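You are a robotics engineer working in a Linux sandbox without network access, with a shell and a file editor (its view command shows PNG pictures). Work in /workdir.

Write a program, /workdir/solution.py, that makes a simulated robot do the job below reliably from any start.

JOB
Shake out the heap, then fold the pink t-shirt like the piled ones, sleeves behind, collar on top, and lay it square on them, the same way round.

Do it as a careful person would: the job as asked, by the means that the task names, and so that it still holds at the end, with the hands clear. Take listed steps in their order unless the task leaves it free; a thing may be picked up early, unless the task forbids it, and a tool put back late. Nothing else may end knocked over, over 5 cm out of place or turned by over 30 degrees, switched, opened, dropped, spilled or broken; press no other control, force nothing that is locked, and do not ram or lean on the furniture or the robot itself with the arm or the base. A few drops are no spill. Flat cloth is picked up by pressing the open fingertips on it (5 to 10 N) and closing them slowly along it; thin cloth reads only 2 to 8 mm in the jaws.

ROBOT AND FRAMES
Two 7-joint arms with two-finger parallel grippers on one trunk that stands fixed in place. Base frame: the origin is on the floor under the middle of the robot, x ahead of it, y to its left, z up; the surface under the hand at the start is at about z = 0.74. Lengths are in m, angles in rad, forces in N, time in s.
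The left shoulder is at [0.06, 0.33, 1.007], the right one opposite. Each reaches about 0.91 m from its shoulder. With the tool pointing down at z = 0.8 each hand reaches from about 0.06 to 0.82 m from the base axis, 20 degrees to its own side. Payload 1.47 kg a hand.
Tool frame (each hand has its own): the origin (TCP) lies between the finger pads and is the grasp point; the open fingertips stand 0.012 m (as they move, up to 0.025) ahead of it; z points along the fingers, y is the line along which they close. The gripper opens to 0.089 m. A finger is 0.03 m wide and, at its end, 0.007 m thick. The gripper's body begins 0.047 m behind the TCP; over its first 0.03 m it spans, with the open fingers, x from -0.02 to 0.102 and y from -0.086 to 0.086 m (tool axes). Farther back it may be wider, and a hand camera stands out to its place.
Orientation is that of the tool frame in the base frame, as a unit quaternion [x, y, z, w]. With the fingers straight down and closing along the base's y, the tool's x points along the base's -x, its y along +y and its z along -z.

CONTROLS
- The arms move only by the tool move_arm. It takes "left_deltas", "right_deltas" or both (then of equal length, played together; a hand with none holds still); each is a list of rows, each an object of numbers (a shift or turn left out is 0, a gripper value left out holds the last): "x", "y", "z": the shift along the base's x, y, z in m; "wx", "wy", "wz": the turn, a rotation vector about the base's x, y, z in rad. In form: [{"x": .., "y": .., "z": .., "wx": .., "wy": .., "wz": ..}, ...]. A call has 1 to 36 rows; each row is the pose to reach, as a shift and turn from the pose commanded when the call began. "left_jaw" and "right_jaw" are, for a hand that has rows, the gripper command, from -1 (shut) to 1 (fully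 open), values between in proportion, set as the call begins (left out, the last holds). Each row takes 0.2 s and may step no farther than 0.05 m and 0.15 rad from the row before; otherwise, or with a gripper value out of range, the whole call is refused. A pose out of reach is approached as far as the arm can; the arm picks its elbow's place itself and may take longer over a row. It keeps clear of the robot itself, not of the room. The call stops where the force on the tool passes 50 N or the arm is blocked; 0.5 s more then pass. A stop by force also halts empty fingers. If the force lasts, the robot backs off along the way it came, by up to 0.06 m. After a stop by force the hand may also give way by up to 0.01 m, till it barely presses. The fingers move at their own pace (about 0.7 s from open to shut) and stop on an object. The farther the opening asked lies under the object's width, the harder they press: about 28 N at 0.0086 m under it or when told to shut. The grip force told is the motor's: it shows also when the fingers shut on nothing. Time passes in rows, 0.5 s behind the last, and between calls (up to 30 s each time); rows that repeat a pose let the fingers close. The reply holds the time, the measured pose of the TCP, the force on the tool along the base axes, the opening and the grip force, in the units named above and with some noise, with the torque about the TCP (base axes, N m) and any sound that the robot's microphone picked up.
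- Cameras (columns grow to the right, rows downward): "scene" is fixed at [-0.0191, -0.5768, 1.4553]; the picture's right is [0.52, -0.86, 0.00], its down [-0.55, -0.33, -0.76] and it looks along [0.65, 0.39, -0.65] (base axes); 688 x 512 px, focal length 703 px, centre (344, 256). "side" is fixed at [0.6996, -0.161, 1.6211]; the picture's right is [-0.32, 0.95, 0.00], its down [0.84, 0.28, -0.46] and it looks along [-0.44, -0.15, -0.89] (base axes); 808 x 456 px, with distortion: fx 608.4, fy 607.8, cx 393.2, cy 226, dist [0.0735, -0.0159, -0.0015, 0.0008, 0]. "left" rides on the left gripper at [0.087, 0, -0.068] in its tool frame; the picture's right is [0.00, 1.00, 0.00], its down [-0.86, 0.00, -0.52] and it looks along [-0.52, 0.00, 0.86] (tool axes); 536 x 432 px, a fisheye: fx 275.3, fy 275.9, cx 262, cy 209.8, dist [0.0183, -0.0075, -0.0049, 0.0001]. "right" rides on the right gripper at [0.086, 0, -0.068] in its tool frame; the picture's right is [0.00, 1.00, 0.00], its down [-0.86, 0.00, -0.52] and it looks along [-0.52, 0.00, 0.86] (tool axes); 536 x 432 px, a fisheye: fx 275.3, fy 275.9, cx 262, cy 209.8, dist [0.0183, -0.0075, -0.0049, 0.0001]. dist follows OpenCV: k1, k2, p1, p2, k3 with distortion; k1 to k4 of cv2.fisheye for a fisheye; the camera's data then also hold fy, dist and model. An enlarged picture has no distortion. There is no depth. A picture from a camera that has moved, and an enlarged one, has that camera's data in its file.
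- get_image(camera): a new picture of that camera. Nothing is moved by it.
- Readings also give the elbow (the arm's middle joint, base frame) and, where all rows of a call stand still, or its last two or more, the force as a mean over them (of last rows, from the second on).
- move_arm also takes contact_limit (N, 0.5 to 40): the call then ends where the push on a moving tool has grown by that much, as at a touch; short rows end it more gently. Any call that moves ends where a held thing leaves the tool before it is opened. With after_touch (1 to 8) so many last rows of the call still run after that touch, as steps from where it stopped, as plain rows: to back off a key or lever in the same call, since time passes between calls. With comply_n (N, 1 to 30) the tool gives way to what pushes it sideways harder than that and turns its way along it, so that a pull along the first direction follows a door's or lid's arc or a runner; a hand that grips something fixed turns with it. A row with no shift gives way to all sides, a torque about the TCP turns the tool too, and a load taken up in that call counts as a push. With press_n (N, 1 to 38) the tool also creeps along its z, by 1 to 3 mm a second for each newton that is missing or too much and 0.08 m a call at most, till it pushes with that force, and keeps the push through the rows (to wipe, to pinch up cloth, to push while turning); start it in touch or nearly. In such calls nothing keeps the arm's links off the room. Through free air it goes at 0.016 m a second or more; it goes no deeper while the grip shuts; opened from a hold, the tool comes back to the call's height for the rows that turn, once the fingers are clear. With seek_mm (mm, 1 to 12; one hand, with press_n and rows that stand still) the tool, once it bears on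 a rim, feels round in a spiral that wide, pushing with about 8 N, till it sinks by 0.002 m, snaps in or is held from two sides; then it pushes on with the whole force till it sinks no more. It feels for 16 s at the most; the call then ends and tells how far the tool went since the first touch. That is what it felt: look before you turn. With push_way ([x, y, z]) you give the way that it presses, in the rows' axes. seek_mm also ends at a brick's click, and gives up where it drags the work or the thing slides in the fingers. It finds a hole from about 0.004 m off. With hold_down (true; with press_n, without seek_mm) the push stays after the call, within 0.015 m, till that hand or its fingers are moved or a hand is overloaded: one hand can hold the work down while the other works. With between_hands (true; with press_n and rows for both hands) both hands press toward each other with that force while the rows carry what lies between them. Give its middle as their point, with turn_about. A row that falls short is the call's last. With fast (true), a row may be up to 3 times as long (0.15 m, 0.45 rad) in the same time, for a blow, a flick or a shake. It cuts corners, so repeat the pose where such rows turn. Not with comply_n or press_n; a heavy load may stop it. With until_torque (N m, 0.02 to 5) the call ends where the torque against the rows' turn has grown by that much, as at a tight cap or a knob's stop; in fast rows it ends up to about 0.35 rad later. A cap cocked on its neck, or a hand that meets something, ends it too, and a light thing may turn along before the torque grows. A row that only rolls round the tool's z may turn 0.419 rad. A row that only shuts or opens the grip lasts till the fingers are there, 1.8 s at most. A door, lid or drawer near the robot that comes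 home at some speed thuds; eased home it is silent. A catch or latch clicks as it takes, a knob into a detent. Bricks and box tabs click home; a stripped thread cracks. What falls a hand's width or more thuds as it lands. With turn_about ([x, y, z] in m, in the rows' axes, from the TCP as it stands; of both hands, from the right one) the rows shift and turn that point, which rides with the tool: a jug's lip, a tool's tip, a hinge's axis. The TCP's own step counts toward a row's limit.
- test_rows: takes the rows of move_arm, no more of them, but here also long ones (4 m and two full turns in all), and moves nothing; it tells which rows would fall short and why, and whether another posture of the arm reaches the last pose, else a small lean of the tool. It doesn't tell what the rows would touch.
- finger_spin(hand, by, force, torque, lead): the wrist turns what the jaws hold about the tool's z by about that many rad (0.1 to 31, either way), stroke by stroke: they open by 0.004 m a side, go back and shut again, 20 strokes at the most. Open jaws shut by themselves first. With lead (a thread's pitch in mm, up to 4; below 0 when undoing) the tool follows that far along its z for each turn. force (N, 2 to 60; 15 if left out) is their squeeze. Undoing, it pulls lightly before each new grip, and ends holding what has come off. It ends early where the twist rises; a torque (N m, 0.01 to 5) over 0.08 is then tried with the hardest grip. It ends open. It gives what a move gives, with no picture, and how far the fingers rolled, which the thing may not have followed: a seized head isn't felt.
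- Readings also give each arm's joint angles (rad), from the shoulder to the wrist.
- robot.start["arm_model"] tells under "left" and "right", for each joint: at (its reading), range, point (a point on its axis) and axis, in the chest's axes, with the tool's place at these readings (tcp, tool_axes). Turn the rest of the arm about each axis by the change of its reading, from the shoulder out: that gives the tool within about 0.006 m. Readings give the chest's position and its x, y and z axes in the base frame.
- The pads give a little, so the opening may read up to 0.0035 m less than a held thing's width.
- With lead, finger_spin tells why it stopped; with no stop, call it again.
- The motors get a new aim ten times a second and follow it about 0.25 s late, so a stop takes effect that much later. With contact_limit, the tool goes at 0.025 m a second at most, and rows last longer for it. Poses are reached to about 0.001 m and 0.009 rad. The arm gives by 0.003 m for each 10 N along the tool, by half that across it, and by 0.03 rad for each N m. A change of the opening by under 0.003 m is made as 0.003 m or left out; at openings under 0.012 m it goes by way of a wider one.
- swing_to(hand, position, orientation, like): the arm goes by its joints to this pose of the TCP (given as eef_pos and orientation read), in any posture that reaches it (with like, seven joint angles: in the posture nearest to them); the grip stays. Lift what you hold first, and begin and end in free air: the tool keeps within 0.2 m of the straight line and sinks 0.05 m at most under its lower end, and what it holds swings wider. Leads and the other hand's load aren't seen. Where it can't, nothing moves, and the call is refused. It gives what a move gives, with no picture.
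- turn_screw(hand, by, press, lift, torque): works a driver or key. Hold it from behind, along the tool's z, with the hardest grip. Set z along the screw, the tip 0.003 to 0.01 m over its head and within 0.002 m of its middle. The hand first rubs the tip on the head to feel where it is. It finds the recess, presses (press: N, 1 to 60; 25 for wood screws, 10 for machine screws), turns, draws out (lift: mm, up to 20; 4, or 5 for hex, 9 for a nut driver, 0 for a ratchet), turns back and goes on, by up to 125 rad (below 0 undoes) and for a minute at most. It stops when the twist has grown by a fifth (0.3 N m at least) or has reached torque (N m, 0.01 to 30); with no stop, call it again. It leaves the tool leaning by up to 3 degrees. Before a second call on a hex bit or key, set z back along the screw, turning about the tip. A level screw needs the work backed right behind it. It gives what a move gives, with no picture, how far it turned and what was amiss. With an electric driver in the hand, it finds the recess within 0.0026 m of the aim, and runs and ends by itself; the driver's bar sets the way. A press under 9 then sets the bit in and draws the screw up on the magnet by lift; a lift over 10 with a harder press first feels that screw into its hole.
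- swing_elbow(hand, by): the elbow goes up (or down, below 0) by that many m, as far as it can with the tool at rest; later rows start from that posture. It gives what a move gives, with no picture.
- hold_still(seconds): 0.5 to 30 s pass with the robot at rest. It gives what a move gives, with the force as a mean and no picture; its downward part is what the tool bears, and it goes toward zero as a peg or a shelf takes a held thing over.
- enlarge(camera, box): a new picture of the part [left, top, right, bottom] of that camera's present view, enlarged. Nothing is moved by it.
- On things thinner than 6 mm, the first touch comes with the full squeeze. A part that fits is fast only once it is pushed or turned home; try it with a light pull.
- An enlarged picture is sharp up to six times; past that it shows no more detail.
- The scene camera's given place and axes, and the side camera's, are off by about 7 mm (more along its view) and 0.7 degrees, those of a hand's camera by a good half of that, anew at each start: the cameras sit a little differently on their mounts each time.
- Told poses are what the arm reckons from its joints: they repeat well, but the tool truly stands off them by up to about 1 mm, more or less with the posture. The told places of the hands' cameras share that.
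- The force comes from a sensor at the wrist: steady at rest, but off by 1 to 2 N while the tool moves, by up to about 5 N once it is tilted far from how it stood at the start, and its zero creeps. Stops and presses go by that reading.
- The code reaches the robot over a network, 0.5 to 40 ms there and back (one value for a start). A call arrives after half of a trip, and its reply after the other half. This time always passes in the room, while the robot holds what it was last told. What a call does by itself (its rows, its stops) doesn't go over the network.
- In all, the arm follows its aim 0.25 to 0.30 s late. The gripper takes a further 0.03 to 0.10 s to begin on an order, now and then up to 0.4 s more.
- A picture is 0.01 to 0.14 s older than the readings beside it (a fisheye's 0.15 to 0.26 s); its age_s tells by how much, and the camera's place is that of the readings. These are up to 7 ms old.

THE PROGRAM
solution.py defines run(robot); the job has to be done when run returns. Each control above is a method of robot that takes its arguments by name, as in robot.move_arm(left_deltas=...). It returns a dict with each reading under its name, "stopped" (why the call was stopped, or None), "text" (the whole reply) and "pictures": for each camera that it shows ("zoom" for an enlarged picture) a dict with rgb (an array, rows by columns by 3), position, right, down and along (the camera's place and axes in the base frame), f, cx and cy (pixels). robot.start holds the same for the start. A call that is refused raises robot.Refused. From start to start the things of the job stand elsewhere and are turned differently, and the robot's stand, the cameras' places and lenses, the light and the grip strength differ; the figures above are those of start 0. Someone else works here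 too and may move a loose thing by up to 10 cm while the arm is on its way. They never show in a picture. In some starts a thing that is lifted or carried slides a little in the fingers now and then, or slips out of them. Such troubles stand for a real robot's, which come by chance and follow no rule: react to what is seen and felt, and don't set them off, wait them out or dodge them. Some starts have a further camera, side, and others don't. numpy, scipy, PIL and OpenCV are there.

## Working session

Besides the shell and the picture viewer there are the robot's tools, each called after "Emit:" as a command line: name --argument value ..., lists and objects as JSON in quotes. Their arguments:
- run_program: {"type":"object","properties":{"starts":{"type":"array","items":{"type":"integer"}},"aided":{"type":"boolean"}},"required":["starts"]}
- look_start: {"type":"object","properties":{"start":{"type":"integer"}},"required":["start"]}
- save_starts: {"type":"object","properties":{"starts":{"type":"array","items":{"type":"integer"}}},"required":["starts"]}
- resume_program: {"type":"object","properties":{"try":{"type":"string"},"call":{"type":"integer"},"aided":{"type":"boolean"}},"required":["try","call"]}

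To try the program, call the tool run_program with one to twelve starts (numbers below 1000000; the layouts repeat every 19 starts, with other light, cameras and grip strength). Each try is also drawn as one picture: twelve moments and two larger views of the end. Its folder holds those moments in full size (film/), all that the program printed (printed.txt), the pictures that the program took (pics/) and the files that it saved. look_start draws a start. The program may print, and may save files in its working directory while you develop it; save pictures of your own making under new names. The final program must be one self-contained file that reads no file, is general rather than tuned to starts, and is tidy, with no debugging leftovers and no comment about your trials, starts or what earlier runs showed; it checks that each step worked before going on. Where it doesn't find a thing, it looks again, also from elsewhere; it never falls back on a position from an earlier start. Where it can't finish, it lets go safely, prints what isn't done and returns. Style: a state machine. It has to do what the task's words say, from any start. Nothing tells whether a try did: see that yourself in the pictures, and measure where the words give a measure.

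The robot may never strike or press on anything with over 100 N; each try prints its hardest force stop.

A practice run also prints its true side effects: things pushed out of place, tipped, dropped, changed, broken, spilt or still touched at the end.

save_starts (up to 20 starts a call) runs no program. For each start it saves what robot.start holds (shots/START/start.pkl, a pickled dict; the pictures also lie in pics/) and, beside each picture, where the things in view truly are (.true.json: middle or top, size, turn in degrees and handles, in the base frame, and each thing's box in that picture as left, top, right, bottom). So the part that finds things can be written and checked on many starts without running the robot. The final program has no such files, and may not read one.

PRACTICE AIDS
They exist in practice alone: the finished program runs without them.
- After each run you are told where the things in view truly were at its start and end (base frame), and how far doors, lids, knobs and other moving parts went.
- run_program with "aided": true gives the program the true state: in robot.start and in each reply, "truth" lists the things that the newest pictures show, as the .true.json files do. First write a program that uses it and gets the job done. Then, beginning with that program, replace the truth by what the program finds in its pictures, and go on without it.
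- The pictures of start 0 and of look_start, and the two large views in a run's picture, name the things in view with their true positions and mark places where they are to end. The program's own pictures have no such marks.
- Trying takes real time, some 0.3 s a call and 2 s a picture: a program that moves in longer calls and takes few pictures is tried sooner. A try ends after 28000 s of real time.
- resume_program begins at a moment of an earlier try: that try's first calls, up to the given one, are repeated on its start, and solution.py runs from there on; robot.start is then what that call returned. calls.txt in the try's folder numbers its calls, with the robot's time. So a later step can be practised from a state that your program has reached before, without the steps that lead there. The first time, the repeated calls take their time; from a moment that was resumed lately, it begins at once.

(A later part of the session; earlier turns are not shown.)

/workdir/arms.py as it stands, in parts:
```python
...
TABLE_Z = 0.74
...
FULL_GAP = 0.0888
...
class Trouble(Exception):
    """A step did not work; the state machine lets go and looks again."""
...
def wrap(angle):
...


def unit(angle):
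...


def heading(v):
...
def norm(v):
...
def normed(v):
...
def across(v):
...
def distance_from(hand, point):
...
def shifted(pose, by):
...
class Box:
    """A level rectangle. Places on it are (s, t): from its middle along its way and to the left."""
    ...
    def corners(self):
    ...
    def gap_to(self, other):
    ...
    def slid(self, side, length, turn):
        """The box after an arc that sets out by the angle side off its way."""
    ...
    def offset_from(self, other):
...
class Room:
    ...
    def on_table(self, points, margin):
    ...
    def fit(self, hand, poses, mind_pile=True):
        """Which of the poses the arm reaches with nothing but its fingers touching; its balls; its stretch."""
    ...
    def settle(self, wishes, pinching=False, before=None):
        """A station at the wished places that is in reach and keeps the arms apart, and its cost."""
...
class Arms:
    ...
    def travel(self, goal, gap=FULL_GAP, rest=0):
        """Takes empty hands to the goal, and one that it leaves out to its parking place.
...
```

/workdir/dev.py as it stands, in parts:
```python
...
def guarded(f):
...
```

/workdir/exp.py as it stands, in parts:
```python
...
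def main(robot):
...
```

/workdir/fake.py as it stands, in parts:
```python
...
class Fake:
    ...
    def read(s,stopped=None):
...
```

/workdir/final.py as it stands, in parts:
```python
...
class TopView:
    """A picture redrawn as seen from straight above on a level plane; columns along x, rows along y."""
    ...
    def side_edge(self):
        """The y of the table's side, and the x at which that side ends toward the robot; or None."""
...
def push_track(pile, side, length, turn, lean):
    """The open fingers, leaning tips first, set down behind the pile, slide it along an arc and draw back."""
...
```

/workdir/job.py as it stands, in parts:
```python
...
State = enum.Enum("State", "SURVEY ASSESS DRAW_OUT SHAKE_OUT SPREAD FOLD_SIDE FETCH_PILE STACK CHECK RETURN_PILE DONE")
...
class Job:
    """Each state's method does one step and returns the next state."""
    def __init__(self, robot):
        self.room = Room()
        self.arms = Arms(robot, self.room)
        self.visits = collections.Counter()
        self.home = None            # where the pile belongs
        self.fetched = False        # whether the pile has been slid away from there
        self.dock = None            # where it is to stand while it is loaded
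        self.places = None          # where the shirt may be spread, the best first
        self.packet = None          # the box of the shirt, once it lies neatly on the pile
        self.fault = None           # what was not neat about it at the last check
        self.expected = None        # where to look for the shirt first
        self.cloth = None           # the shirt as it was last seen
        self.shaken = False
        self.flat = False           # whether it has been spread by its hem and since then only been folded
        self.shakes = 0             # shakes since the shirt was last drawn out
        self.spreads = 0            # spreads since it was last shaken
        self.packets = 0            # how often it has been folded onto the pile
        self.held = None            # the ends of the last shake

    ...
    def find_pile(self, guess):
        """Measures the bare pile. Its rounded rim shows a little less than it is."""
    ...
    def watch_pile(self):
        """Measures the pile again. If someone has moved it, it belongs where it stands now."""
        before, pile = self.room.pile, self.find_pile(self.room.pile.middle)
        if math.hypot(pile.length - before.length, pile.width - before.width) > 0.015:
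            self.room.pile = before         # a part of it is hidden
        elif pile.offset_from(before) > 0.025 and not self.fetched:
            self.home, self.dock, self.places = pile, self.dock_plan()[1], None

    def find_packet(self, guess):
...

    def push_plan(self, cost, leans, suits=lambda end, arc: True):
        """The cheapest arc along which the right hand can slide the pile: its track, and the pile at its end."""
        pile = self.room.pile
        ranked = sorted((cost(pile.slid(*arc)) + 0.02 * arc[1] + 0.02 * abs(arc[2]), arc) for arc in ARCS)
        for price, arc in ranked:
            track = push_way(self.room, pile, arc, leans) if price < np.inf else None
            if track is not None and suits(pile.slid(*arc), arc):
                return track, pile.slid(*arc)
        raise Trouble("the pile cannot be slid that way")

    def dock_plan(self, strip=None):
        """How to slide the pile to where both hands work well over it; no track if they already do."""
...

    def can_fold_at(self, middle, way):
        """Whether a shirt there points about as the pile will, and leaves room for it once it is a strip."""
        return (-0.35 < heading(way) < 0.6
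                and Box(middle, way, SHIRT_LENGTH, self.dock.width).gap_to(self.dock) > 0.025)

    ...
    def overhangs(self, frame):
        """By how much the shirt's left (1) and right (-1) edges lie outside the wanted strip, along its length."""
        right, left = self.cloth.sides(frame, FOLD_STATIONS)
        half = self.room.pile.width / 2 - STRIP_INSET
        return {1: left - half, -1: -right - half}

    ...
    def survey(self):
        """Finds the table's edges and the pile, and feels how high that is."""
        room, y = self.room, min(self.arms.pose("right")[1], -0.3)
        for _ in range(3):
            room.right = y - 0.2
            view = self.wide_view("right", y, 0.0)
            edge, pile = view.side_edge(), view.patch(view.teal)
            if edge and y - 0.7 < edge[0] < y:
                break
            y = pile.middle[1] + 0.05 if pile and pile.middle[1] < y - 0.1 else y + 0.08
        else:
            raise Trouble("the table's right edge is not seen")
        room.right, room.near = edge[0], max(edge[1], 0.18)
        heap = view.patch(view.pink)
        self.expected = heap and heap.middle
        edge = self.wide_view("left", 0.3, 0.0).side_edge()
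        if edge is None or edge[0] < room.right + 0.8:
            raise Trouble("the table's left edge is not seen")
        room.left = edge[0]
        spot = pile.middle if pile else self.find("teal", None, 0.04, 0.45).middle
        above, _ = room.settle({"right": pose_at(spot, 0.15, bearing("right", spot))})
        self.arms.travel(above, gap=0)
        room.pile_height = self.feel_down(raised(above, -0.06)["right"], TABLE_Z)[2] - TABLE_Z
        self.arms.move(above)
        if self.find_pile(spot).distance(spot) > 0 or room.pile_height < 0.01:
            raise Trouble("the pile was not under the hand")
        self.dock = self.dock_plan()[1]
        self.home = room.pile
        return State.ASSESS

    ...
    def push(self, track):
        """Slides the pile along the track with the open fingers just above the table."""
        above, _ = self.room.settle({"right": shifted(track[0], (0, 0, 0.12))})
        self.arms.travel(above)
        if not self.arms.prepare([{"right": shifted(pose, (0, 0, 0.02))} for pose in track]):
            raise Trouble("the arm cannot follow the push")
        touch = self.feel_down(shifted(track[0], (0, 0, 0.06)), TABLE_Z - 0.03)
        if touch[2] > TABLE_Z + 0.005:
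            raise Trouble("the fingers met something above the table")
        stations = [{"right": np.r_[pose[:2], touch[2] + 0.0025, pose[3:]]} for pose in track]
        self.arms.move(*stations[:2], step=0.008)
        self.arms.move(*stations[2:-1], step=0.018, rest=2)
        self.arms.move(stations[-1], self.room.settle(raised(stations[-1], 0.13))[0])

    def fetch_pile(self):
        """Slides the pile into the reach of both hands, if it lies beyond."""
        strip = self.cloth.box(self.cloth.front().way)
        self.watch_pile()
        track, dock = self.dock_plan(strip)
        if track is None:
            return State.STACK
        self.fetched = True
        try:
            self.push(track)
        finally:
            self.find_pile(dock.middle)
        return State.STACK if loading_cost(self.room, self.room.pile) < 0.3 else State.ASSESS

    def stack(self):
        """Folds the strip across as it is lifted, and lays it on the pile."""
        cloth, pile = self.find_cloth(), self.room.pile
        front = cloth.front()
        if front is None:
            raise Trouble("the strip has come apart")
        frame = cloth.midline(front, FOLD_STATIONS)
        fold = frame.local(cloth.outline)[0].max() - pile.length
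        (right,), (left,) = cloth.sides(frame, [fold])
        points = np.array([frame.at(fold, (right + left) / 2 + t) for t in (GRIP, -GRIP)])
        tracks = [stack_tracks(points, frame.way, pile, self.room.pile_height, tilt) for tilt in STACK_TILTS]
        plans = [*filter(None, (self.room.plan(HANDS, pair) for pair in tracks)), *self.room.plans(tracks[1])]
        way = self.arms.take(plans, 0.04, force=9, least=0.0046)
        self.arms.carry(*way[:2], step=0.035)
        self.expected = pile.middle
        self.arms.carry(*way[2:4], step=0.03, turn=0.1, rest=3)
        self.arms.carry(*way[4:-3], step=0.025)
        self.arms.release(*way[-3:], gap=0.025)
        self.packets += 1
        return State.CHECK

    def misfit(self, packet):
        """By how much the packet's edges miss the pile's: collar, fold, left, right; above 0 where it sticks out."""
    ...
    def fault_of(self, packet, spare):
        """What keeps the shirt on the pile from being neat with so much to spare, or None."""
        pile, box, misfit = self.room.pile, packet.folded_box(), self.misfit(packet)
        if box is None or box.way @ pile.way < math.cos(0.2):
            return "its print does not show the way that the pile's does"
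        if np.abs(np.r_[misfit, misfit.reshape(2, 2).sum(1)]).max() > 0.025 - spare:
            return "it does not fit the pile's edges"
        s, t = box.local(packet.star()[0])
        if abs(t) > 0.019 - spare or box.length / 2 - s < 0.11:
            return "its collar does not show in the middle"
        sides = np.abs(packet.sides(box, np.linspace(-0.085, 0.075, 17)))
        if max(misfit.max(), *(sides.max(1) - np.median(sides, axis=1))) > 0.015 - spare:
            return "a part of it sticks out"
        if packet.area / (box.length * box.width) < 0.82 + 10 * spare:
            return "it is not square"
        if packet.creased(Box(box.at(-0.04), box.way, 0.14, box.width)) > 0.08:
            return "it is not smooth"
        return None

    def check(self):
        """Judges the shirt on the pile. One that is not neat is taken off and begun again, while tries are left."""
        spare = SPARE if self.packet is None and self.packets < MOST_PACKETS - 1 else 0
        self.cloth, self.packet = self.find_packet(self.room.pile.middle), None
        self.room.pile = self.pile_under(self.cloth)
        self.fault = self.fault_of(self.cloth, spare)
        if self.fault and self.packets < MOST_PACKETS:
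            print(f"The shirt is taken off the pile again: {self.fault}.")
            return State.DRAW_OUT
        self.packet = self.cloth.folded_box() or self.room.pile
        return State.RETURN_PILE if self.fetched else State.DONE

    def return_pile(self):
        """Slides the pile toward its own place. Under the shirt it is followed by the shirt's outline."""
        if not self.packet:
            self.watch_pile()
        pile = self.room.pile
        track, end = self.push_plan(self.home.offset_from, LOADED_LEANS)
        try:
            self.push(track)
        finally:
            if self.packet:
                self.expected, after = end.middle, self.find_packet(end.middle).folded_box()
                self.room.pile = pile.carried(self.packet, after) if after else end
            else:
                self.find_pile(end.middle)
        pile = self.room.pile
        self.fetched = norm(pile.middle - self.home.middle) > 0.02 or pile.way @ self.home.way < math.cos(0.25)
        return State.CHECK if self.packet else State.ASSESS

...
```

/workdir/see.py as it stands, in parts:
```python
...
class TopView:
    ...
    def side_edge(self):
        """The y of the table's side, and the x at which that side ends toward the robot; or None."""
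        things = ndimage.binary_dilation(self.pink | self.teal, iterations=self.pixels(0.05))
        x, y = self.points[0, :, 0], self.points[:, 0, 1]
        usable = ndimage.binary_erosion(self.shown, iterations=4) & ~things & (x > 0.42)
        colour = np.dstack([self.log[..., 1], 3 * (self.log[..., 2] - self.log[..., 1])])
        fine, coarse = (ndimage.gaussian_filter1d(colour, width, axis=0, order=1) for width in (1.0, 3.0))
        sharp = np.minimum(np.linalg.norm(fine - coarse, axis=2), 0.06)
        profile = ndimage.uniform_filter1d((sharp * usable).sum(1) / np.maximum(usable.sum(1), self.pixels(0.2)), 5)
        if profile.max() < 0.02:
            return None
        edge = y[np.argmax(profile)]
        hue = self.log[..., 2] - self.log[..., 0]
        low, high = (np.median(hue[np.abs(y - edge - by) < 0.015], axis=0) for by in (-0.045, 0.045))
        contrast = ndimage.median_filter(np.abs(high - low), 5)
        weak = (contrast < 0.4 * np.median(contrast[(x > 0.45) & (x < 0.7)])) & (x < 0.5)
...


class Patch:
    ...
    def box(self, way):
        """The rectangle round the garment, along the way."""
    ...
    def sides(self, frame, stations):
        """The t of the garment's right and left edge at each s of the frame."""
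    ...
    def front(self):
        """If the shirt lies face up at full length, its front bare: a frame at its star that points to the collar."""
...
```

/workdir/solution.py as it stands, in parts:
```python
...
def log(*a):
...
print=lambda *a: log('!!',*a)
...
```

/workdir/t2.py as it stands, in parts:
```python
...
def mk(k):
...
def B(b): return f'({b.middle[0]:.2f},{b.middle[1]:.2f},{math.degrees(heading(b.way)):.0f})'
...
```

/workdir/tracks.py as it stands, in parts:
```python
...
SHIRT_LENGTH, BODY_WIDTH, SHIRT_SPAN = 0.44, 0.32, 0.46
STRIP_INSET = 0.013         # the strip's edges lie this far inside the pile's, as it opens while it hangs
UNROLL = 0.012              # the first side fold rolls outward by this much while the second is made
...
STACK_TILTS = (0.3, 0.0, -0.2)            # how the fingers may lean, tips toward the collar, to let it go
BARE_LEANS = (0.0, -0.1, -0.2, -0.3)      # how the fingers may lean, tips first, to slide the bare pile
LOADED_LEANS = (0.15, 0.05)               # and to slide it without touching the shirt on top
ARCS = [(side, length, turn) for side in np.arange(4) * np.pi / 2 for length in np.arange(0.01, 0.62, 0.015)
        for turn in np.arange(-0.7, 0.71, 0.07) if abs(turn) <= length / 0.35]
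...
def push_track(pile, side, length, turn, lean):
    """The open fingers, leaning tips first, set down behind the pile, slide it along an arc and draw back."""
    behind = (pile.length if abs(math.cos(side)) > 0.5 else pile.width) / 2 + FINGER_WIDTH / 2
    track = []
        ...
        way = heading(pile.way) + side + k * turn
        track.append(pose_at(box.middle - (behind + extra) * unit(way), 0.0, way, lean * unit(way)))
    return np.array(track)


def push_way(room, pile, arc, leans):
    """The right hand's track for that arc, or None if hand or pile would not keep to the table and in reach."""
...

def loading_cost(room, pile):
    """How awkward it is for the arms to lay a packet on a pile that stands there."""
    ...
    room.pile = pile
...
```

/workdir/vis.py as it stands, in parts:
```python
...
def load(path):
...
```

```bash
cd /workdir; grep -H room runs/06[4]*/log.txt runs/047*/log.txt | awk '{split($1,a,"start"); n=a[2]+0; print n%19, n, $2,$3,$4,$5,$6}' | sort -n | tr '\n' ';'; ls runs/064_start186/pics | grep -v zoom | grep png | tr '\n' ' '; cat > t14.py <<'E'
import sys,glob
from job import *
from vis import load
d=sys.argv[1]; I=[]
for f in sorted(glob.glob(d+'/pics/*_right.png'))[1:3]:
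    c=load(f); y=c['position'][1]; v=TopView(c,(0.55,y),np.array([0.45,0.8]),0,0.003); print(f,y,v.side_edge()); I.append(v.rgb.transpose(1,0,2)[::-1,::-1,::-1])
for f in sorted(glob.glob(d+'/top_*pink*'))[6:9]: I.append(cv2.resize(cv2.imread(f),(300,300)))
cv2.imwrite('v/a.jpg',np.hstack([i[:300] for i in I]))
E
python t14.py runs/064_start186
```

```text
0 171 [ 0.235 -0.981 0.28 0.04;1 153 [ 0.187 -1.084 0.181 0.039];1 172 [ 0.181 -1.087 0.172 0.04;2 154 [ 0.181 -0.584 0.688 0.04;2 173 [ 0.184 -0.593 0.682 0.04;3 155 [ 0.19 -0.881 0.376 0.04;3 174 [ 0.19 -0.883 0.379 0.04;4 156 [ 0.343 -0.629 0.631 0.04;5 176 [ 0.247 -0.641 0.622 0.041];6 158 [ 0.229 -0.53 0.727 0.036];7 159 [ 0.289 -0.584 0.676 0.04;8 160 [ 0.382 -0.692 0.583 0.04;8 179 [ 0.388 -0.695 0.574 0.041];9 180 [ 0.283 -0.581 0.676 0.04;10 181 [ 0.283 -1.03 0.226 0.04;11 163 [ 0.292 -1.03 0.226 0.04;11 182 [ 0.286 -1.041 0.229 0.04;12 164 [ 0.241 -1.028 0.226 0.04;13 184 [ 0.28 -0.986 0.277 0.04;14 166 [ 0.28 -0.593 0.679 0.04;15 186 [ 0.235 -1.033 0.223 0.04;16 168 [ 0.229 -1.049 0.229 0.04;17 188 [ 0.235 -0.978 0.283 0.04;18 170 [ 0.334 -0.629 0.637 0.039];000_left.png 000_right.png 000_scene.png 000_side.png 003_right.png 007_right.png 010_left.png runs/064_start186/pics/003_right.png -0.5272 (np.float64(0.2387999999999435), np.float64(0.44200000000000034))
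runs/064_start186/pics/007_right.png -0.6702 (np.float64(-1.0352000000000159), np.float64(0.23500000000000015))
```

View /workdir/v/a.jpg

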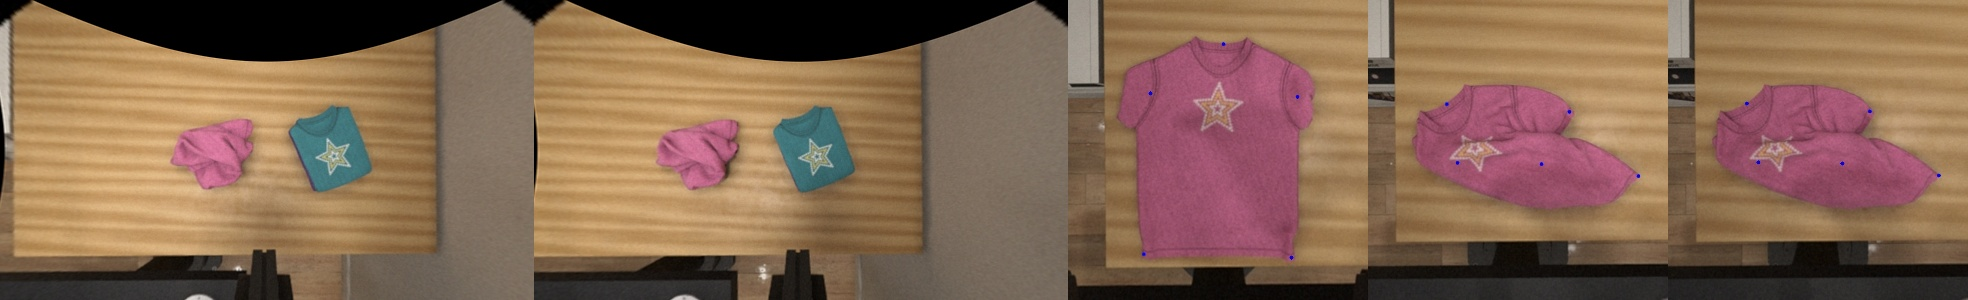

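```bash
cd /workdir; cat > folds.py <<'E'
import sys,glob,re,numpy as np
np.set_printoptions(precision=0,suppress=True,linewidth=220)
for run in sys.argv[1:]:
  for d in sorted(glob.glob('runs/%03d_*'%int(run))):
    S=[];st=None;g=[]
    for l in open(d+'/log.txt'):
        m=re.match(r'== (\w+)',l)
        if m:
            st=m.group(1)
            if st=='fold_side': S.append(last); g.append(None)
            elif st=='fetch_pile' and len(S)>=2:
                a,b,c=S[-2],S[-1],last; k=[0,3,7]
                first=0 if abs(b[0]).max()<abs(b[1]).max() else 1
                print(d[5:].replace('_start',' '),'RL'[first],'after1',abs(b[first,k])*1e3,'after2',abs(c[first,k])*1e3,'second',abs(c[1-first,k])*1e3,'w',(c[1]-c[0])[k]*1e3,g[-2:]); S=[]
            else: S=[]
        if l.startswith('   sides'): last=np.array(l[10:-2].split(),float).reshape(2,-1)
        if st=='fold_side' and g[-1] is None:
            q=re.findall(r' g([\d.]+)',l)
            if len(q)==2 and float(q[0])<0.01: g[-1]=tuple(round(float(x)*1e4) for x in q)
E
python folds.py 64 47
```

```text
064 171 R after1 [67. 69. 74.] after2 [83. 82. 76.] second [75. 76. 81.] w [158. 158. 157.] [(37, 43), (37, 40)]
064 172 L after1 [63. 61. 62.] after2 [74. 71. 68.] second [ 94.  93. 103.] w [168. 164. 171.] [(39, 39), (64, 39)]
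064 173 R after1 [78. 77. 83.] after2 [90. 88. 84.] second [69. 69. 78.] w [159. 157. 162.] [(60, 32), (36, 24)]
064 173 R after1 [82. 82. 85.] after2 [92. 94. 90.] second [65. 69. 76.] w [157. 163. 166.] [(36, 40), (40, 32)]
064 174 R after1 [61. 65. 71.] after2 [74. 73. 72.] second [88. 88. 97.] w [162. 161. 169.] [(48, 52), (36, 27)]
064 176 R after1 [75. 79. 80.] after2 [83. 87. 78.] second [70. 74. 79.] w [153. 161. 157.] [(32, 41), (36, 60)]
064 179 R after1 [72. 72. 75.] after2 [81. 80. 74.] second [78. 77. 91.] w [159. 157. 165.] [(36, 31), (36, 36)]
064 180 R after1 [68. 68. 67.] after2 [74. 76. 68.] second [87. 88. 95.] w [161. 164. 163.] [(32, 40), (44, 60)]
064 181 R after1 [65. 66. 68.] after2 [82. 73. 67.] second [84. 78. 81.] w [166. 151. 148.] [(32, 65), (40, 67)]
064 182 R after1 [70. 74. 80.] after2 [88. 89. 83.] second [70. 71. 77.] w [158. 160. 160.] [(39, 35), (35, 35)]
064 184 R after1 [73. 74. 73.] after2 [86. 85. 81.] second [82. 80. 87.] w [168. 165. 168.] [(31, 66), (35, 39)]
064 186 L after1 [75. 75. 85.] after2 [94. 83. 79.] second [88. 81. 83.] w [182. 164. 162.] [(47, 27), (32, 32)]
064 186 L after1 [78. 86. 80.] after2 [107.  92.  82.] second [80. 69. 82.] w [187. 161. 164.] [(53, 53), (55, 35)]
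064 186 R after1 [69. 69. 76.] after2 [79. 82. 79.] second [84. 90. 93.] w [163. 172. 172.] [(32, 32), (47, 27)]
064 188 L after1 [62. 65. 61.] after2 [75. 75. 68.] second [81. 82. 85.] w [156. 157. 153.] [(47, 31), (27, 55)]
047 153 L after1 [78. 76. 85.] after2 [94. 93. 84.] second [78. 78. 89.] w [172. 171. 173.] [(35, 59), (32, 32)]
047 154 R after1 [71. 71. 75.] after2 [82. 82. 76.] second [ 87.  86. 104.] w [169. 168. 180.] [(32, 56), (40, 29)]
047 155 R after1 [73. 78. 74.] after2 [87. 87. 78.] second [95. 96. 96.] w [182. 183. 174.] [(41, 32), (59, 35)]
047 156 L after1 [70. 76. 80.] after2 [91. 90. 83.] second [85. 84. 94.] w [176. 174. 177.] [(31, 48), (41, 60)]
047 158 L after1 [74. 78. 81.] after2 [87. 86. 88.] second [89. 90. 89.] w [176. 176. 177.] [(40, 32), (40, 36)]
047 159 L after1 [63. 63. 72.] after2 [72. 75. 76.] second [ 99. 101.  96.] w [171. 176. 172.] [(30, 34), (46, 61)]
047 160 R after1 [80. 80. 78.] after2 [88. 89. 84.] second [92. 91. 96.] w [180. 180. 180.] [(35, 45), (32, 26)]
047 160 R after1 [77. 84. 91.] after2 [107.  98.  96.] second [79. 76. 86.] w [186. 174. 182.] [(32, 26), (58, 58)]
047 163 L after1 [78. 76. 86.] after2 [99. 90. 88.] second [90. 85. 85.] w [189. 175. 173.] [(38, 28), (38, 35)]
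047 164 L after1 [78. 82. 87.] after2 [104. 100. 100.] second [76. 70. 73.] w [180. 170. 173.] [(49, 30), (65, 65)]
047 164 L after1 [78. 81. 84.] after2 [91. 94. 98.] second [76. 76. 81.] w [167. 170. 179.] [(34, 65), (30, 61)]
047 166 R after1 [73. 76. 81.] after2 [87. 88. 83.] second [81. 84. 92.] w [168. 172. 175.] [(33, 59), (59, 33)]
047 168 R after1 [79. 77. 88.] after2 [87. 87. 86.] second [78. 81. 88.] w [165. 168. 174.] [(57, 43), (59, 41)]
047 170 R after1 [67. 76. 80.] after2 [91. 96. 89.] second [80. 79. 96.] w [171. 175. 185.] [(32, 35), (38, 35)]
```

```bash
cd /workdir; python - <<'E'
s=open('job.py').read()
i=s.index("    def push_plan("); j=s.index("    def can_fold_at(")
s=s[:i]+'''    def dock_plan(self, pile, strip=None, pulls=2):
        """The pushes that take the pile to where both hands work well over it, as (track, the pile at its end).

        A pile that the hand cannot get behind is first pulled nearer.
        """
        room = self.room
        if loading_cost(room, pile) < (0.3 if self.fetched else 0.11):
            return []

        def cost(box):
            (x, y), angle = box.middle, heading(box.way)
            if not (-0.36 < y < min(room.left - 0.43, -0.1) and abs(angle) < 0.45) or (strip and box.gap_to(strip) < 0.02):
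                return np.inf
            reach = max(distance_from("left", box.middle) - 0.755, 0)
            return abs(y + 0.25) + 3 * reach + 0.7 * max(0.44 - x, 0) + 0.2 * abs(angle + 0.08)

        def suits(end, arc):
            side, length, turn = arc
            askew = Box(end.middle, unit(heading(end.way) + 0.07), end.length, end.width)
            return (push_way(room, end, (side + np.pi, length, -turn), LOADED_LEANS) is not None
                    and loading_cost(room, askew) < 0.25)

        try:
            return [push_plan(room, pile, cost, BARE_LEANS, suits)]
        except Trouble:
            if pulls == 0:
                raise
        nearer = Box(pile.middle + 0.07 * normed([0.4, -0.3] - pile.middle), unit(0), 0, 0)
        pull = push_plan(room, pile, nearer.offset_from, BARE_LEANS)
        return [pull, *self.dock_plan(pull[1], strip, pulls - 1)]

    def choose_dock(self):
        """Takes the pile's present place for its own, and picks where it is to be loaded."""
        pushes = self.dock_plan(self.room.pile)
        self.home, self.dock, self.places = self.room.pile, pushes[-1][1] if pushes else self.room.pile, None

'''+s[j:]
s=s.replace("            self.home, self.dock, self.places = pile, self.dock_plan()[1], None\n","            self.choose_dock()\n")
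s=s.replace("""        self.dock = self.dock_plan()[1]
        self.home = room.pile
""","        self.choose_dock()\n")
i=s.index("    def fetch_pile("); j=s.index("    def stack(")
s=s[:i]+'''    def fetch_pile(self):
        """Slides the pile into the reach of both hands, if it lies beyond."""
        strip = self.cloth.box(self.cloth.front().way)
        self.watch_pile()
        try:
            pushes = self.dock_plan(self.room.pile, strip)
        except Trouble:
            print("The shirt lies in the pile's way.")
            return State.DRAW_OUT
        if not pushes:
            return State.STACK
        (track, end), self.fetched = pushes[0], True
        try:
            self.push(track)
        finally:
            self.find_pile(end.middle)
        return State.STACK if loading_cost(self.room, self.room.pile) < 0.3 else State.ASSESS

'''+s[j:]
s=s.replace("""        track, end = self.push_plan(self.home.offset_from, LOADED_LEANS)
""","""        track, end = push_plan(self.room, pile, self.home.offset_from, LOADED_LEANS + (() if self.packet else BARE_LEANS))
""")
s=s.replace("""        pile = self.room.pile
        self.fetched = norm(pile.middle - self.home.middle) > 0.02 or pile.way @ self.home.way < math.cos(0.25)
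""","""        pile, leeway = self.room.pile, min(0.02 + 0.005 * self.visits[State.RETURN_PILE], 0.04)
        self.fetched = norm(pile.middle - self.home.middle) > leeway or pile.way @ self.home.way < math.cos(10 * leeway)
""")
s=s.replace("self.room.pile.width / 2 - STRIP_INSET","self.room.pile.width / 2 - self.inset")
s=s.replace("""        self.held = None            # the ends""","""        self.inset = STRIP_INSET    # corrected after each packet that is taken off again
        self.held = None            # the ends""")
s=s.replace("""            print(f"The shirt is taken off the pile again: {self.fault}.")
""","""            print(f"The shirt is taken off the pile again: {self.fault}.")
            too_wide = self.misfit(self.cloth)[2:].sum()
            self.inset += too_wide / 5 if abs(too_wide) < 0.035 else 0
""")
s=s.replace("""        sides = np.abs(packet.sides(box, np.linspace(-0.085, 0.075, 17)))
        if max(""","""        sides = np.abs(packet.sides(box, np.linspace(-0.085, 0.075, 17)))
        if np.median(sides.sum(0)) < pile.width - 0.025 + spare:
            return "it is too narrow"
        if max(""")
open('job.py','w').write(s)
s=open('tracks.py').read()
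s=s.replace("STRIP_INSET = 0.013 ","STRIP_INSET = 0.0115")
s=s.replace("def loading_cost(",'''def push_plan(room, pile, cost, leans, suits=lambda end, arc: True):
    """The cheapest arc along which the right hand can slide the pile: its track, and the pile at its end."""
    ranked = sorted((cost(pile.slid(*arc)) + 0.02 * arc[1] + 0.02 * abs(arc[2]), arc) for arc in ARCS)
    for price, arc in ranked:
        track = push_way(room, pile, arc, leans) if price < np.inf else None
        if track is not None and suits(pile.slid(*arc), arc):
            return track, pile.slid(*arc)
    raise Trouble("the pile cannot be slid that way")


def loading_cost(''')
open('tracks.py','w').write(s)
s=open('see.py').read()
s=s.replace("""~things & (x > 0.42)
""","""~things & (x > 0.42)
        usable[np.abs(y - y.mean()) > 0.72] = False
""")
open('see.py','w').write(s)
E
cat > t15.py <<'E'
from t2 import *
def one(a):
    k,dx,dy,da=a; j=mk(k); r=j.room; p=r.pile; r.pile=home=Box(p.middle+[dx,dy],unit(heading(p.way)+da),0.228,0.188); o=f'{k} {dx} {dy} {B(home)}'; t=time.time()
    if not r.on_table(home.corners(),0): return o+' off'
    try:
        P=j.dock_plan(home); o+=' ->'+' '.join(B(e)+f'l{norm(tr[0][3:5]):.1f}' for tr,e in P)
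        if P:
            e=P[-1][1]
            for _ in range(3):
                r.pile=e; tr,e=push_plan(r,e,home.offset_from,LOADED_LEANS); o+=f' back {norm(e.middle-home.middle):.3f}/{math.degrees(wrap(heading(e.way)-heading(home.way))):.0f}'
                if home.offset_from(e)<0.025: break
    except Trouble as e: o+=f' !! {e}'
    return o+f' t{time.time()-t:.0f}'
if __name__=='__main__':
    with Pool() as p:
        for o in p.imap(one,[(k,dx,dy,0) for k in (11,15,16,1,8) for dx,dy in ((0.004,-0.004),(0.015,-0.015),(0.04,-0.03),(0.08,0),(0,-0.08))]): print(o,flush=True)
E
python t15.py
```

```text
11 0.004 -0.004 (0.56,-0.76,23) !! the pile cannot be slid that way t3
11 0.015 -0.015 (0.57,-0.77,23) !! the pile cannot be slid that way t3
11 0.04 -0.03 (0.60,-0.78,23) !! the pile cannot be slid that way t3
11 0.08 0 (0.64,-0.75,23) !! the pile cannot be slid that way t3
11 0 -0.08 (0.56,-0.83,23) !! the pile cannot be slid that way t3
15 0.004 -0.004 (0.55,-0.71,21) ->(0.48,-0.25,-3)l0.2 back 0.000/0 t0
15 0.015 -0.015 (0.56,-0.73,21) ->(0.49,-0.25,-3)l0.3 back 0.000/0 t0
15 0.04 -0.03 (0.59,-0.74,21) !! the pile cannot be slid that way t4
15 0.08 0 (0.63,-0.71,21) !! the pile cannot be slid that way t4
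15 0 -0.08 (0.55,-0.79,21) !! the pile cannot be slid that way t3
16 0.004 -0.004 (0.50,-0.74,-8) ->(0.56,-0.24,-4)l0.0 back 0.000/0 t0
16 0.015 -0.015 (0.52,-0.76,-8) ->(0.57,-0.22,-4)l0.1 back 0.000/0 t0
16 0.04 -0.03 (0.54,-0.77,-8) ->(0.56,-0.24,4)l0.2 back 0.000/0 t0
16 0.08 0 (0.58,-0.74,-8) ->(0.56,-0.24,12)l0.3 back 0.000/0 t0
16 0 -0.08 (0.50,-0.82,-8) ->(0.56,-0.23,-4)l0.3 back 0.000/0 t0
1 0.004 -0.004 (0.41,-0.80,-31) ->(0.55,-0.25,1)l0.0 back 0.000/0 t0
1 0.015 -0.015 (0.42,-0.81,-31) ->(0.52,-0.26,9)l0.0 back 0.000/0 t0
1 0.04 -0.03 (0.44,-0.83,-31) ->(0.55,-0.26,9)l0.0 back 0.000/0 t0
1 0.08 0 (0.48,-0.80,-31) ->(0.59,-0.25,9)l0.0 back 0.000/0 t0
1 0 -0.08 (0.40,-0.88,-31) ->(0.54,-0.29,5)l0.1 back 0.000/0 t0
8 0.004 -0.004 (0.69,-0.35,10) ->(0.66,-0.13,2)l0.0 back 0.000/0 t0
8 0.015 -0.015 (0.70,-0.36,10) ->(0.66,-0.13,6)l0.0 back 0.000/0 t0
8 0.04 -0.03 (0.72,-0.38,10) ->(0.68,-0.11,10)l0.1 back 0.000/0 t0
8 0.08 0 (0.76,-0.34,10) !! the pile cannot be slid that way t8
8 0 -0.08 (0.68,-0.42,10) ->(0.64,-0.15,6)l0.0 back 0.000/0 t0
```

```bash
cd /workdir; cat > t16.py <<'E'
from t2 import *
j=mk(11); r=j.room; r.pile=pile=Box((0.563,-0.755),unit(math.radians(23)),0.228,0.188)
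for _ in range(3):
    nearer = Box(pile.middle + 0.07 * normed([0.4, -0.3] - pile.middle), unit(0), 0, 0)
    tr,pile=push_plan(r,pile,nearer.offset_from,BARE_LEANS); print(B(pile),tr[0])
    for arc in ((np.pi/2,0.5,-0.49),(np.pi/2,0.1,0)): print(push_way(r,pile,arc,BARE_LEANS) is not None, r.fit('right',push_track(pile,*arc,-0.3),False)[::2])
E
python t16.py
```

```text
(0.59,-0.75,19) [ 0.424 -0.814  0.74   0.     0.    -2.74 ]
False (array([False,  True,  True,  True,  True,  True,  True,  True,  True,
        True,  True]), array([0.641, 0.622, 0.569, 0.521, 0.478, 0.443, 0.416, 0.401, 0.397,
       0.406, 0.402]))
False (array([False,  True,  True,  True,  True,  True,  True,  True,  True,
        True,  True]), array([0.641, 0.622, 0.612, 0.601, 0.59 , 0.58 , 0.57 , 0.559, 0.549,
       0.539, 0.551]))
(0.60,-0.74,19) [ 0.444 -0.795  0.74   0.     0.    -2.81 ]
False (array([False,  True,  True,  True,  True,  True,  True,  True,  True,
        True,  True]), array([0.646, 0.627, 0.575, 0.527, 0.485, 0.45 , 0.424, 0.41 , 0.406,
       0.416, 0.412]))
False (array([False,  True,  True,  True,  True,  True,  True,  True,  True,
        True,  True]), array([0.646, 0.627, 0.617, 0.606, 0.596, 0.586, 0.575, 0.565, 0.555,
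       0.545, 0.557]))
(0.61,-0.74,19) [ 0.453 -0.792  0.74   0.     0.    -2.81 ]
False (array([False, False,  True,  True,  True,  True,  True,  True,  True,
        True,  True]), array([0.651, 0.633, 0.581, 0.533, 0.492, 0.458, 0.433, 0.418, 0.416,
       0.425, 0.421]))
False (array([False, False,  True,  True,  True,  True,  True,  True,  True,
        True,  True]), array([0.651, 0.633, 0.622, 0.612, 0.601, 0.591, 0.581, 0.571, 0.561,
       0.551, 0.563]))
```

```bash
cd /workdir; python - <<'E'
s=open('job.py').read()
s=s.replace("""        nearer = Box(pile.middle + 0.07 * normed([0.4, -0.3] - pile.middle), unit(0), 0, 0)
        pull = push_plan(room, pile, nearer.offset_from, BARE_LEANS)
""","""        nearer = distance_from("right", pile.middle) - 0.045
        pull = push_plan(room, pile, lambda box: max(distance_from("right", box.middle), nearer)
                         + 0.05 * abs(heading(box.way)), BARE_LEANS)
""")
open('job.py','w').write(s)
E
sed -i 's/for k in (11,15,16,1,8)/for k in (11,15,8,12)/' t15.py; python t15.py
```

```text
11 0.004 -0.004 (0.56,-0.76,23) ->(0.44,-0.78,3)l0.3 (0.45,-0.25,-5)l0.0 back 0.007/8 t1
11 0.015 -0.015 (0.57,-0.77,23) !! the pile cannot be slid that way t16
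11 0.04 -0.03 (0.60,-0.78,23) !! the pile cannot be slid that way t16
11 0.08 0 (0.64,-0.75,23) !! the pile cannot be slid that way t24
11 0 -0.08 (0.56,-0.83,23) !! the pile cannot be slid that way t15
15 0.004 -0.004 (0.55,-0.71,21) ->(0.48,-0.25,-3)l0.2 back 0.000/0 t0
15 0.015 -0.015 (0.56,-0.73,21) ->(0.49,-0.25,-3)l0.3 back 0.000/0 t0
15 0.04 -0.03 (0.59,-0.74,21) !! the pile cannot be slid that way t20
15 0.08 0 (0.63,-0.71,21) !! the pile cannot be slid that way t22
15 0 -0.08 (0.55,-0.79,21) !! the pile cannot be slid that way t18
8 0.004 -0.004 (0.69,-0.35,10) ->(0.66,-0.13,2)l0.0 back 0.000/0 t0
8 0.015 -0.015 (0.70,-0.36,10) ->(0.66,-0.13,6)l0.0 back 0.000/0 t0
8 0.04 -0.03 (0.72,-0.38,10) ->(0.68,-0.11,10)l0.1 back 0.000/0 t0
8 0.08 0 (0.76,-0.34,10) !! the pile cannot be slid that way t19
8 0 -0.08 (0.68,-0.42,10) ->(0.64,-0.15,6)l0.0 back 0.000/0 t0
12 0.004 -0.004 (0.49,-0.70,30) ->(0.39,-0.25,-6)l0.0 back 0.000/0 t0
12 0.015 -0.015 (0.50,-0.71,30) ->(0.40,-0.26,-6)l0.1 back 0.000/0 t0
12 0.04 -0.03 (0.52,-0.73,30) ->(0.42,-0.24,-6)l0.2 back 0.000/0 t0
12 0.08 0 (0.56,-0.70,30) ->(0.45,-0.25,-2)l0.2 back 0.000/0 t0
12 0 -0.08 (0.48,-0.78,30) ->(0.37,-0.25,-6)l0.2 back 0.000/0 t0
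```

```bash
cd /workdir; python - <<'E'
s=open('tracks.py').read()
i=s.index("BARE_LEANS ="); j=s.index("ARCS =")
s=s[:i]+'''# How the fingers may lean, along their way and aside: to slide the bare pile, to slide it without touching
# the shirt on top, and to reach behind a far pile.
BARE_LEANS = [(0, 0), (-0.1, 0), (-0.2, 0), (-0.3, 0)]
LOADED_LEANS = [(0.15, 0), (0.05, 0)]
FAR_LEANS = [(along, aside) for along in (-0.1, -0.3) for aside in (0.2, -0.2, 0.4, -0.4)]
'''+s[j:]
s=s.replace('"""The open fingers, leaning tips first, set down','"""The fingers set down')
s=s.replace("0.0, way, lean * unit(way)))","0.0, way,\n                             lean[0] * unit(way) + lean[1] * across(unit(way))))")
open('tracks.py','w').write(s)
s=open('job.py').read()
s=s.replace("""        nearer = distance_from("right", pile.middle) - 0.045
        pull = push_plan(room, pile, lambda box: max(distance_from("right", box.middle), nearer)
                         + 0.05 * abs(heading(box.way)), BARE_LEANS)
""","""        nearer = distance_from("right", pile.middle) - 0.04
        pull = push_plan(room, pile, lambda box: max(distance_from("right", box.middle), nearer)
                         + norm(box.way - pile.way), FAR_LEANS)
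""")
s=s.replace("LOADED_LEANS + (() if self.packet else BARE_LEANS)","LOADED_LEANS + ([] if self.packet else BARE_LEANS)")
s=s.replace('''        """Slides the pile along the track with the open fingers just above the table."""
        above, _ = self.room.settle({"right": shifted(track[0], (0, 0, 0.12))})
        self.arms.travel(above)
''','''        """Slides the pile along the track with the fingers just above the table: open, unless they lean aside."""
        level = abs(track[0, 3:5] @ across(unit(track[0, 5]))) < 0.01
        above, _ = self.room.settle({"right": shifted(track[0], (0, 0, 0.12))})
        self.arms.travel(above, FULL_GAP if level else 0)
''')
s=s.replace("if touch[2] > TABLE_Z + 0.005:","if touch[2] > TABLE_Z + (0.005 if level else 0.015):")
s=s.replace("strip=None, pulls=2","strip=None, pulls=3")
open('job.py','w').write(s)
E
python t15.py
```

```text
11 0.004 -0.004 (0.56,-0.76,23) ->(0.54,-0.70,23)l0.4 (0.47,-0.25,-5)l0.1 back 0.006/4 t2
11 0.015 -0.015 (0.57,-0.77,23) ->(0.55,-0.72,23)l0.5 (0.48,-0.25,-5)l0.2 back 0.015/0 t3
11 0.04 -0.03 (0.60,-0.78,23) !! the pile cannot be slid that way t4
11 0.08 0 (0.64,-0.75,23) ->(0.56,-0.78,23)l0.5 (0.54,-0.73,23)l0.5 (0.46,-0.25,-5)l0.2 back 0.041/12 back 0.014/8 back 0.004/8 t5
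11 0 -0.08 (0.56,-0.83,23) !! the pile cannot be slid that way t2
15 0.004 -0.004 (0.55,-0.71,21) ->(0.48,-0.25,-3)l0.2 back 0.000/0 t0
15 0.015 -0.015 (0.56,-0.73,21) ->(0.49,-0.25,-3)l0.3 back 0.000/0 t0
15 0.04 -0.03 (0.59,-0.74,21) ->(0.57,-0.69,21)l0.4 (0.50,-0.25,-3)l0.2 back 0.013/0 t2
15 0.08 0 (0.63,-0.71,21) ->(0.61,-0.66,21)l0.5 (0.54,-0.25,-3)l0.2 back 0.013/0 t3
15 0 -0.08 (0.55,-0.79,21) ->(0.53,-0.74,21)l0.4 (0.45,-0.24,-3)l0.2 back 0.013/0 t1
8 0.004 -0.004 (0.69,-0.35,10) ->(0.66,-0.13,2)l0.0 back 0.000/0 t0
8 0.015 -0.015 (0.70,-0.36,10) ->(0.66,-0.13,6)l0.0 back 0.000/0 t0
8 0.04 -0.03 (0.72,-0.38,10) ->(0.68,-0.11,10)l0.1 back 0.000/0 t0
8 0.08 0 (0.76,-0.34,10) !! the pile cannot be slid that way t30
8 0 -0.08 (0.68,-0.42,10) ->(0.64,-0.15,6)l0.0 back 0.000/0 t0
12 0.004 -0.004 (0.49,-0.70,30) ->(0.39,-0.25,-6)l0.0 back 0.000/0 t0
12 0.015 -0.015 (0.50,-0.71,30) ->(0.40,-0.26,-6)l0.1 back 0.000/0 t0
12 0.04 -0.03 (0.52,-0.73,30) ->(0.42,-0.24,-6)l0.2 back 0.000/0 t0
12 0.08 0 (0.56,-0.70,30) ->(0.45,-0.25,-2)l0.2 back 0.000/0 t0
12 0 -0.08 (0.48,-0.78,30) ->(0.37,-0.25,-6)l0.2 back 0.000/0 t0
```

```bash
cd /workdir; cat >> exp.py <<'E'
def cont(self,**k):
    Job.troubles=3; self.choose_dock(); self.survey=lambda: State.ASSESS; job.MOST_PACKETS=1; self.run()
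E
cat > solution.py <<'E'
import sys
sys.path.insert(0,'/workdir')
from exp import *
def run(robot): guarded(lambda: main(robot))
E
echo '[{"run":"064_start182","call":106,"f":"cont"}]' > queue.json
```

```text
(no output)
```

Emit:
resume_program --try "064_start182" --call 106 --aided true

```text
start 182: the program ran to its end; ended at 292 s after 72 calls; force stops 0; side effects: none; picture: runs/065_start182/film.png
truly, at the start (base frame, m): pink t-shirt middle [0.573, -0.449, 0.766], its own corners (two of the hem, then the upper outer ends) [[0.589, -0.458, 0.741], [0.565, -0.396, 0.741], [0.55, -0.357, 0.745], [0.625, -0.532, 0.741]], the middle of its top edge [0.592, -0.335, 0.741], 24% lying open
truly, at the end (base frame, m): pink t-shirt middle [0.564, -0.748, 0.795], its own corners (two of the hem, then the upper outer ends) [[0.648, -0.651, 0.788], [0.679, -0.743, 0.792], [0.606, -0.701, 0.789], [0.614, -0.779, 0.795]], the middle of its top edge [0.65, -0.691, 0.787], 27% lying open; folded teal t-shirt middle [0.566, -0.741, 0.771], turned -68.0 degrees; folded purple t-shirt middle [0.574, -0.745, 0.75], turned -68.0 degrees
{'f': 'cont'}
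misfit [-2.695 -4.803  4.204  1.728] L [86.821 87.13  90.188 92.895 96.802] w [169.377 171.951 181.4   188.099 189.05 ] fill 0.88 top 0.82
```

```bash
cd /workdir; python summ.py 65; grep -E "LOOK|misfit|==|stopped|Error" runs/065*/log.txt | cut -c1-200 | head -30; grep -A8 -m1 "== fetch" runs/065*/log.txt | cut -c1-160
```

```text
182(11) t=291.6 fetc3 fetc20 ~ ~ ~ stac37 chec51 ~ retu55 chec66 <The pink t-shirt lies folded on the pile.>
LOOK 1 [3] at [0.499 0.048] area 0.069 hems [] front (0.585,0.057,0,0.000x0.000) 0.0 {'lies_open': 0.46, 'top_z': 0.77}
== fetch_pile [3] t=183.0
LOOK 2 pile (0.562,-0.753,24,0.217x0.179) ([0.559, -0.751, 0.771], 23.0)
  [11 t=195.5] r[ 0.614 -0.872  0.745] [ 0.3 -0.2 -1.2] F[-0.  0.  1.] g0.0 E [-0.47  1.06] J3 -0.0 -0.9 stopped in row 21 (right hand): the force on the tool changed by as much as was asked; the
LOOK 3 pile (0.538,-0.698,23,0.217x0.179) ([0.536, -0.694, 0.771], 22.0)
LOOK 4 [20] at [0.5   0.047] area 0.069 hems [] front (0.587,0.056,0,0.000x0.000) 0.0 {'lies_open': 0.46, 'top_z': 0.77}
== fetch_pile [20] t=206.2
LOOK 5 pile (0.539,-0.697,23,0.216x0.179) ([0.536, -0.694, 0.771], 22.0)
  [31 t=224.1] r[ 0.591 -0.816  0.729] [ 0.  -0.1 -1.2] F[0. 1. 1.] g0.0889 E [-0.52  1.1 ] J3 -0.0 -0.0 stopped in row 27 (right hand): the force on the tool changed by as much as was asked; the
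LOOK 6 pile (0.463,-0.245,-2,0.216x0.179) ([0.46, -0.243, 0.771], -3.0)
== stack [37] t=236.2
LOOK 7 [40] at [0.5   0.048] area 0.069 hems [] front (0.587,0.057,0,0.000x0.000) 0.0 {'lies_open': 0.46, 'top_z': 0.77}
== check [51] t=262.2
LOOK 8 [55] at [ 0.463 -0.243] area 0.037 hems [] front None None {'lies_open': 0.26, 'top_z': 0.824}
   misfit [-0.002 -0.005  0.002 -0.   ] (0.465,-0.242,-4,0.219x0.190) w [0.17  0.171 0.179 0.183 0.188] fill 0.90 crease 0.18 [ 0.108  0.059  0.099 -0.038  0.05   0.029  0.027 -0.043]
== return_pile [55] t=265.9
  [60 t=275.4] r[ 0.468 -0.115  0.73 ] [-0.  -0.2  1.5] F[-0.  0.  1.] g0.0889 E [-0.23  1.26] J3 -0.4 -0.2 stopped in row 25 (right hand): the force on the tool changed by as much as was asked; the
LOOK 9 [66] at [ 0.57  -0.749] area 0.037 hems [] front None None {'lies_open': 0.27, 'top_z': 0.82}
   misfit [ 0.138 -0.114 -0.463  0.522] (0.571,-0.747,22,0.220x0.194) w [0.    0.    0.015 0.137 0.189] fill 0.61 crease 0.00 [ 0.202 -0.398  0.237 -0.488  0.162 -0.449  0.173 -0.527]
== check [66] t=287.9
LOOK 10 [69] at [ 0.57  -0.748] area 0.037 hems [] front None None {'lies_open': 0.27, 'top_z': 0.82}
   misfit [-0.001 -0.006  0.005  0.001] (0.572,-0.746,22,0.221x0.195) w [0.169 0.171 0.181 0.188 0.19 ] fill 0.88 crease 0.12 [ 0.111  0.06   0.102 -0.037  0.052  0.031  0.028 -0.044]
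LOOK 11 [72] at [ 0.57  -0.749] area 0.037 hems [] front None None {'lies_open': 0.27, 'top_z': 0.82}
   misfit [-0.003 -0.005  0.004  0.002] (0.571,-0.747,22,0.220x0.194) w [0.169 0.172 0.181 0.188 0.189] fill 0.89 crease 0.12 [ 0.111  0.06   0.102 -0.037  0.052  0.031  0.028 -0.044]
== fetch_pile [3] t=183.0
  [5 t=186.8] l[0.36 0.4  1.05] [ 0. -0.  0.] F[ 0.  0. -0.] g0.025 | r[ 0.5   -0.753  1.079] [ 0.3 -0.  -0. ] F[ 0. -0.  1.] g0.0885 E [-0.4   1.25] J3 -0.0 -1
LOOK 2 pile (0.562,-0.753,24,0.217x0.179) ([0.559, -0.751, 0.771], 23.0)
  [8 t=189.7] l[0.36 0.4  1.05] [ 0. -0.  0.] F[ 0.  0. -0.] g0.025 | r[ 0.615 -0.872  0.858] [ 0.3 -0.2 -1.2] F[-0.  0.  0.] g0.0 E [-0.47  1.11] J3 -0.0 -0.9 
  [10 t=190.7] r[ 0.614 -0.873  0.802] [ 0.3 -0.2 -1.2] F[-0.  0.  1.] g0.0 E [-0.47  1.09] J3 -0.0 -0.9 
  [11 t=195.5] r[ 0.614 -0.872  0.745] [ 0.3 -0.2 -1.2] F[-0.  0.  1.] g0.0 E [-0.47  1.06] J3 -0.0 -0.9 stopped in row 21 (right hand): the force on the tool c
  [12 t=196.8] r[ 0.605 -0.853  0.747] [ 0.3 -0.2 -1.2] F[ 0. -1.  1.] g0.0 E [-0.45  1.08] J3 -0.0 -0.8 
  [13 t=198.7] r[ 0.583 -0.801  0.747] [ 0.3 -0.2 -1.2] F[-0.  0.  0.] g0.0 E [-0.4   1.12] J3 -0.0 -0.8 
  [14 t=200.2] r[ 0.589 -0.816  0.878] [ 0.3 -0.2 -1.2] F[-0.  0.  0.] g0.0 E [-0.4   1.17] J3 -0.0 -1.0 
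```

```bash
cd /workdir; for d in runs/064_*; do grep "^LOOK" $d/log.txt | tail -1 | grep -o "top_z.*" | tr '\n' ' '; done; python - <<'E'
import cv2,numpy as np
im=cv2.imread('runs/064_start176/film.png'); print(im.shape)
h=im.shape[0]; cv2.imwrite('v/a.jpg',im[int(h*0.52):])
E
```

```text
top_z': 0.824} top_z': 0.818} top_z': 0.822} top_z': 0.822} top_z': 0.82} top_z': 0.818} top_z': 0.821} top_z': 0.821} top_z': 0.77} top_z': 0.813} top_z': 0.826} (1000, 1280, 3)
```

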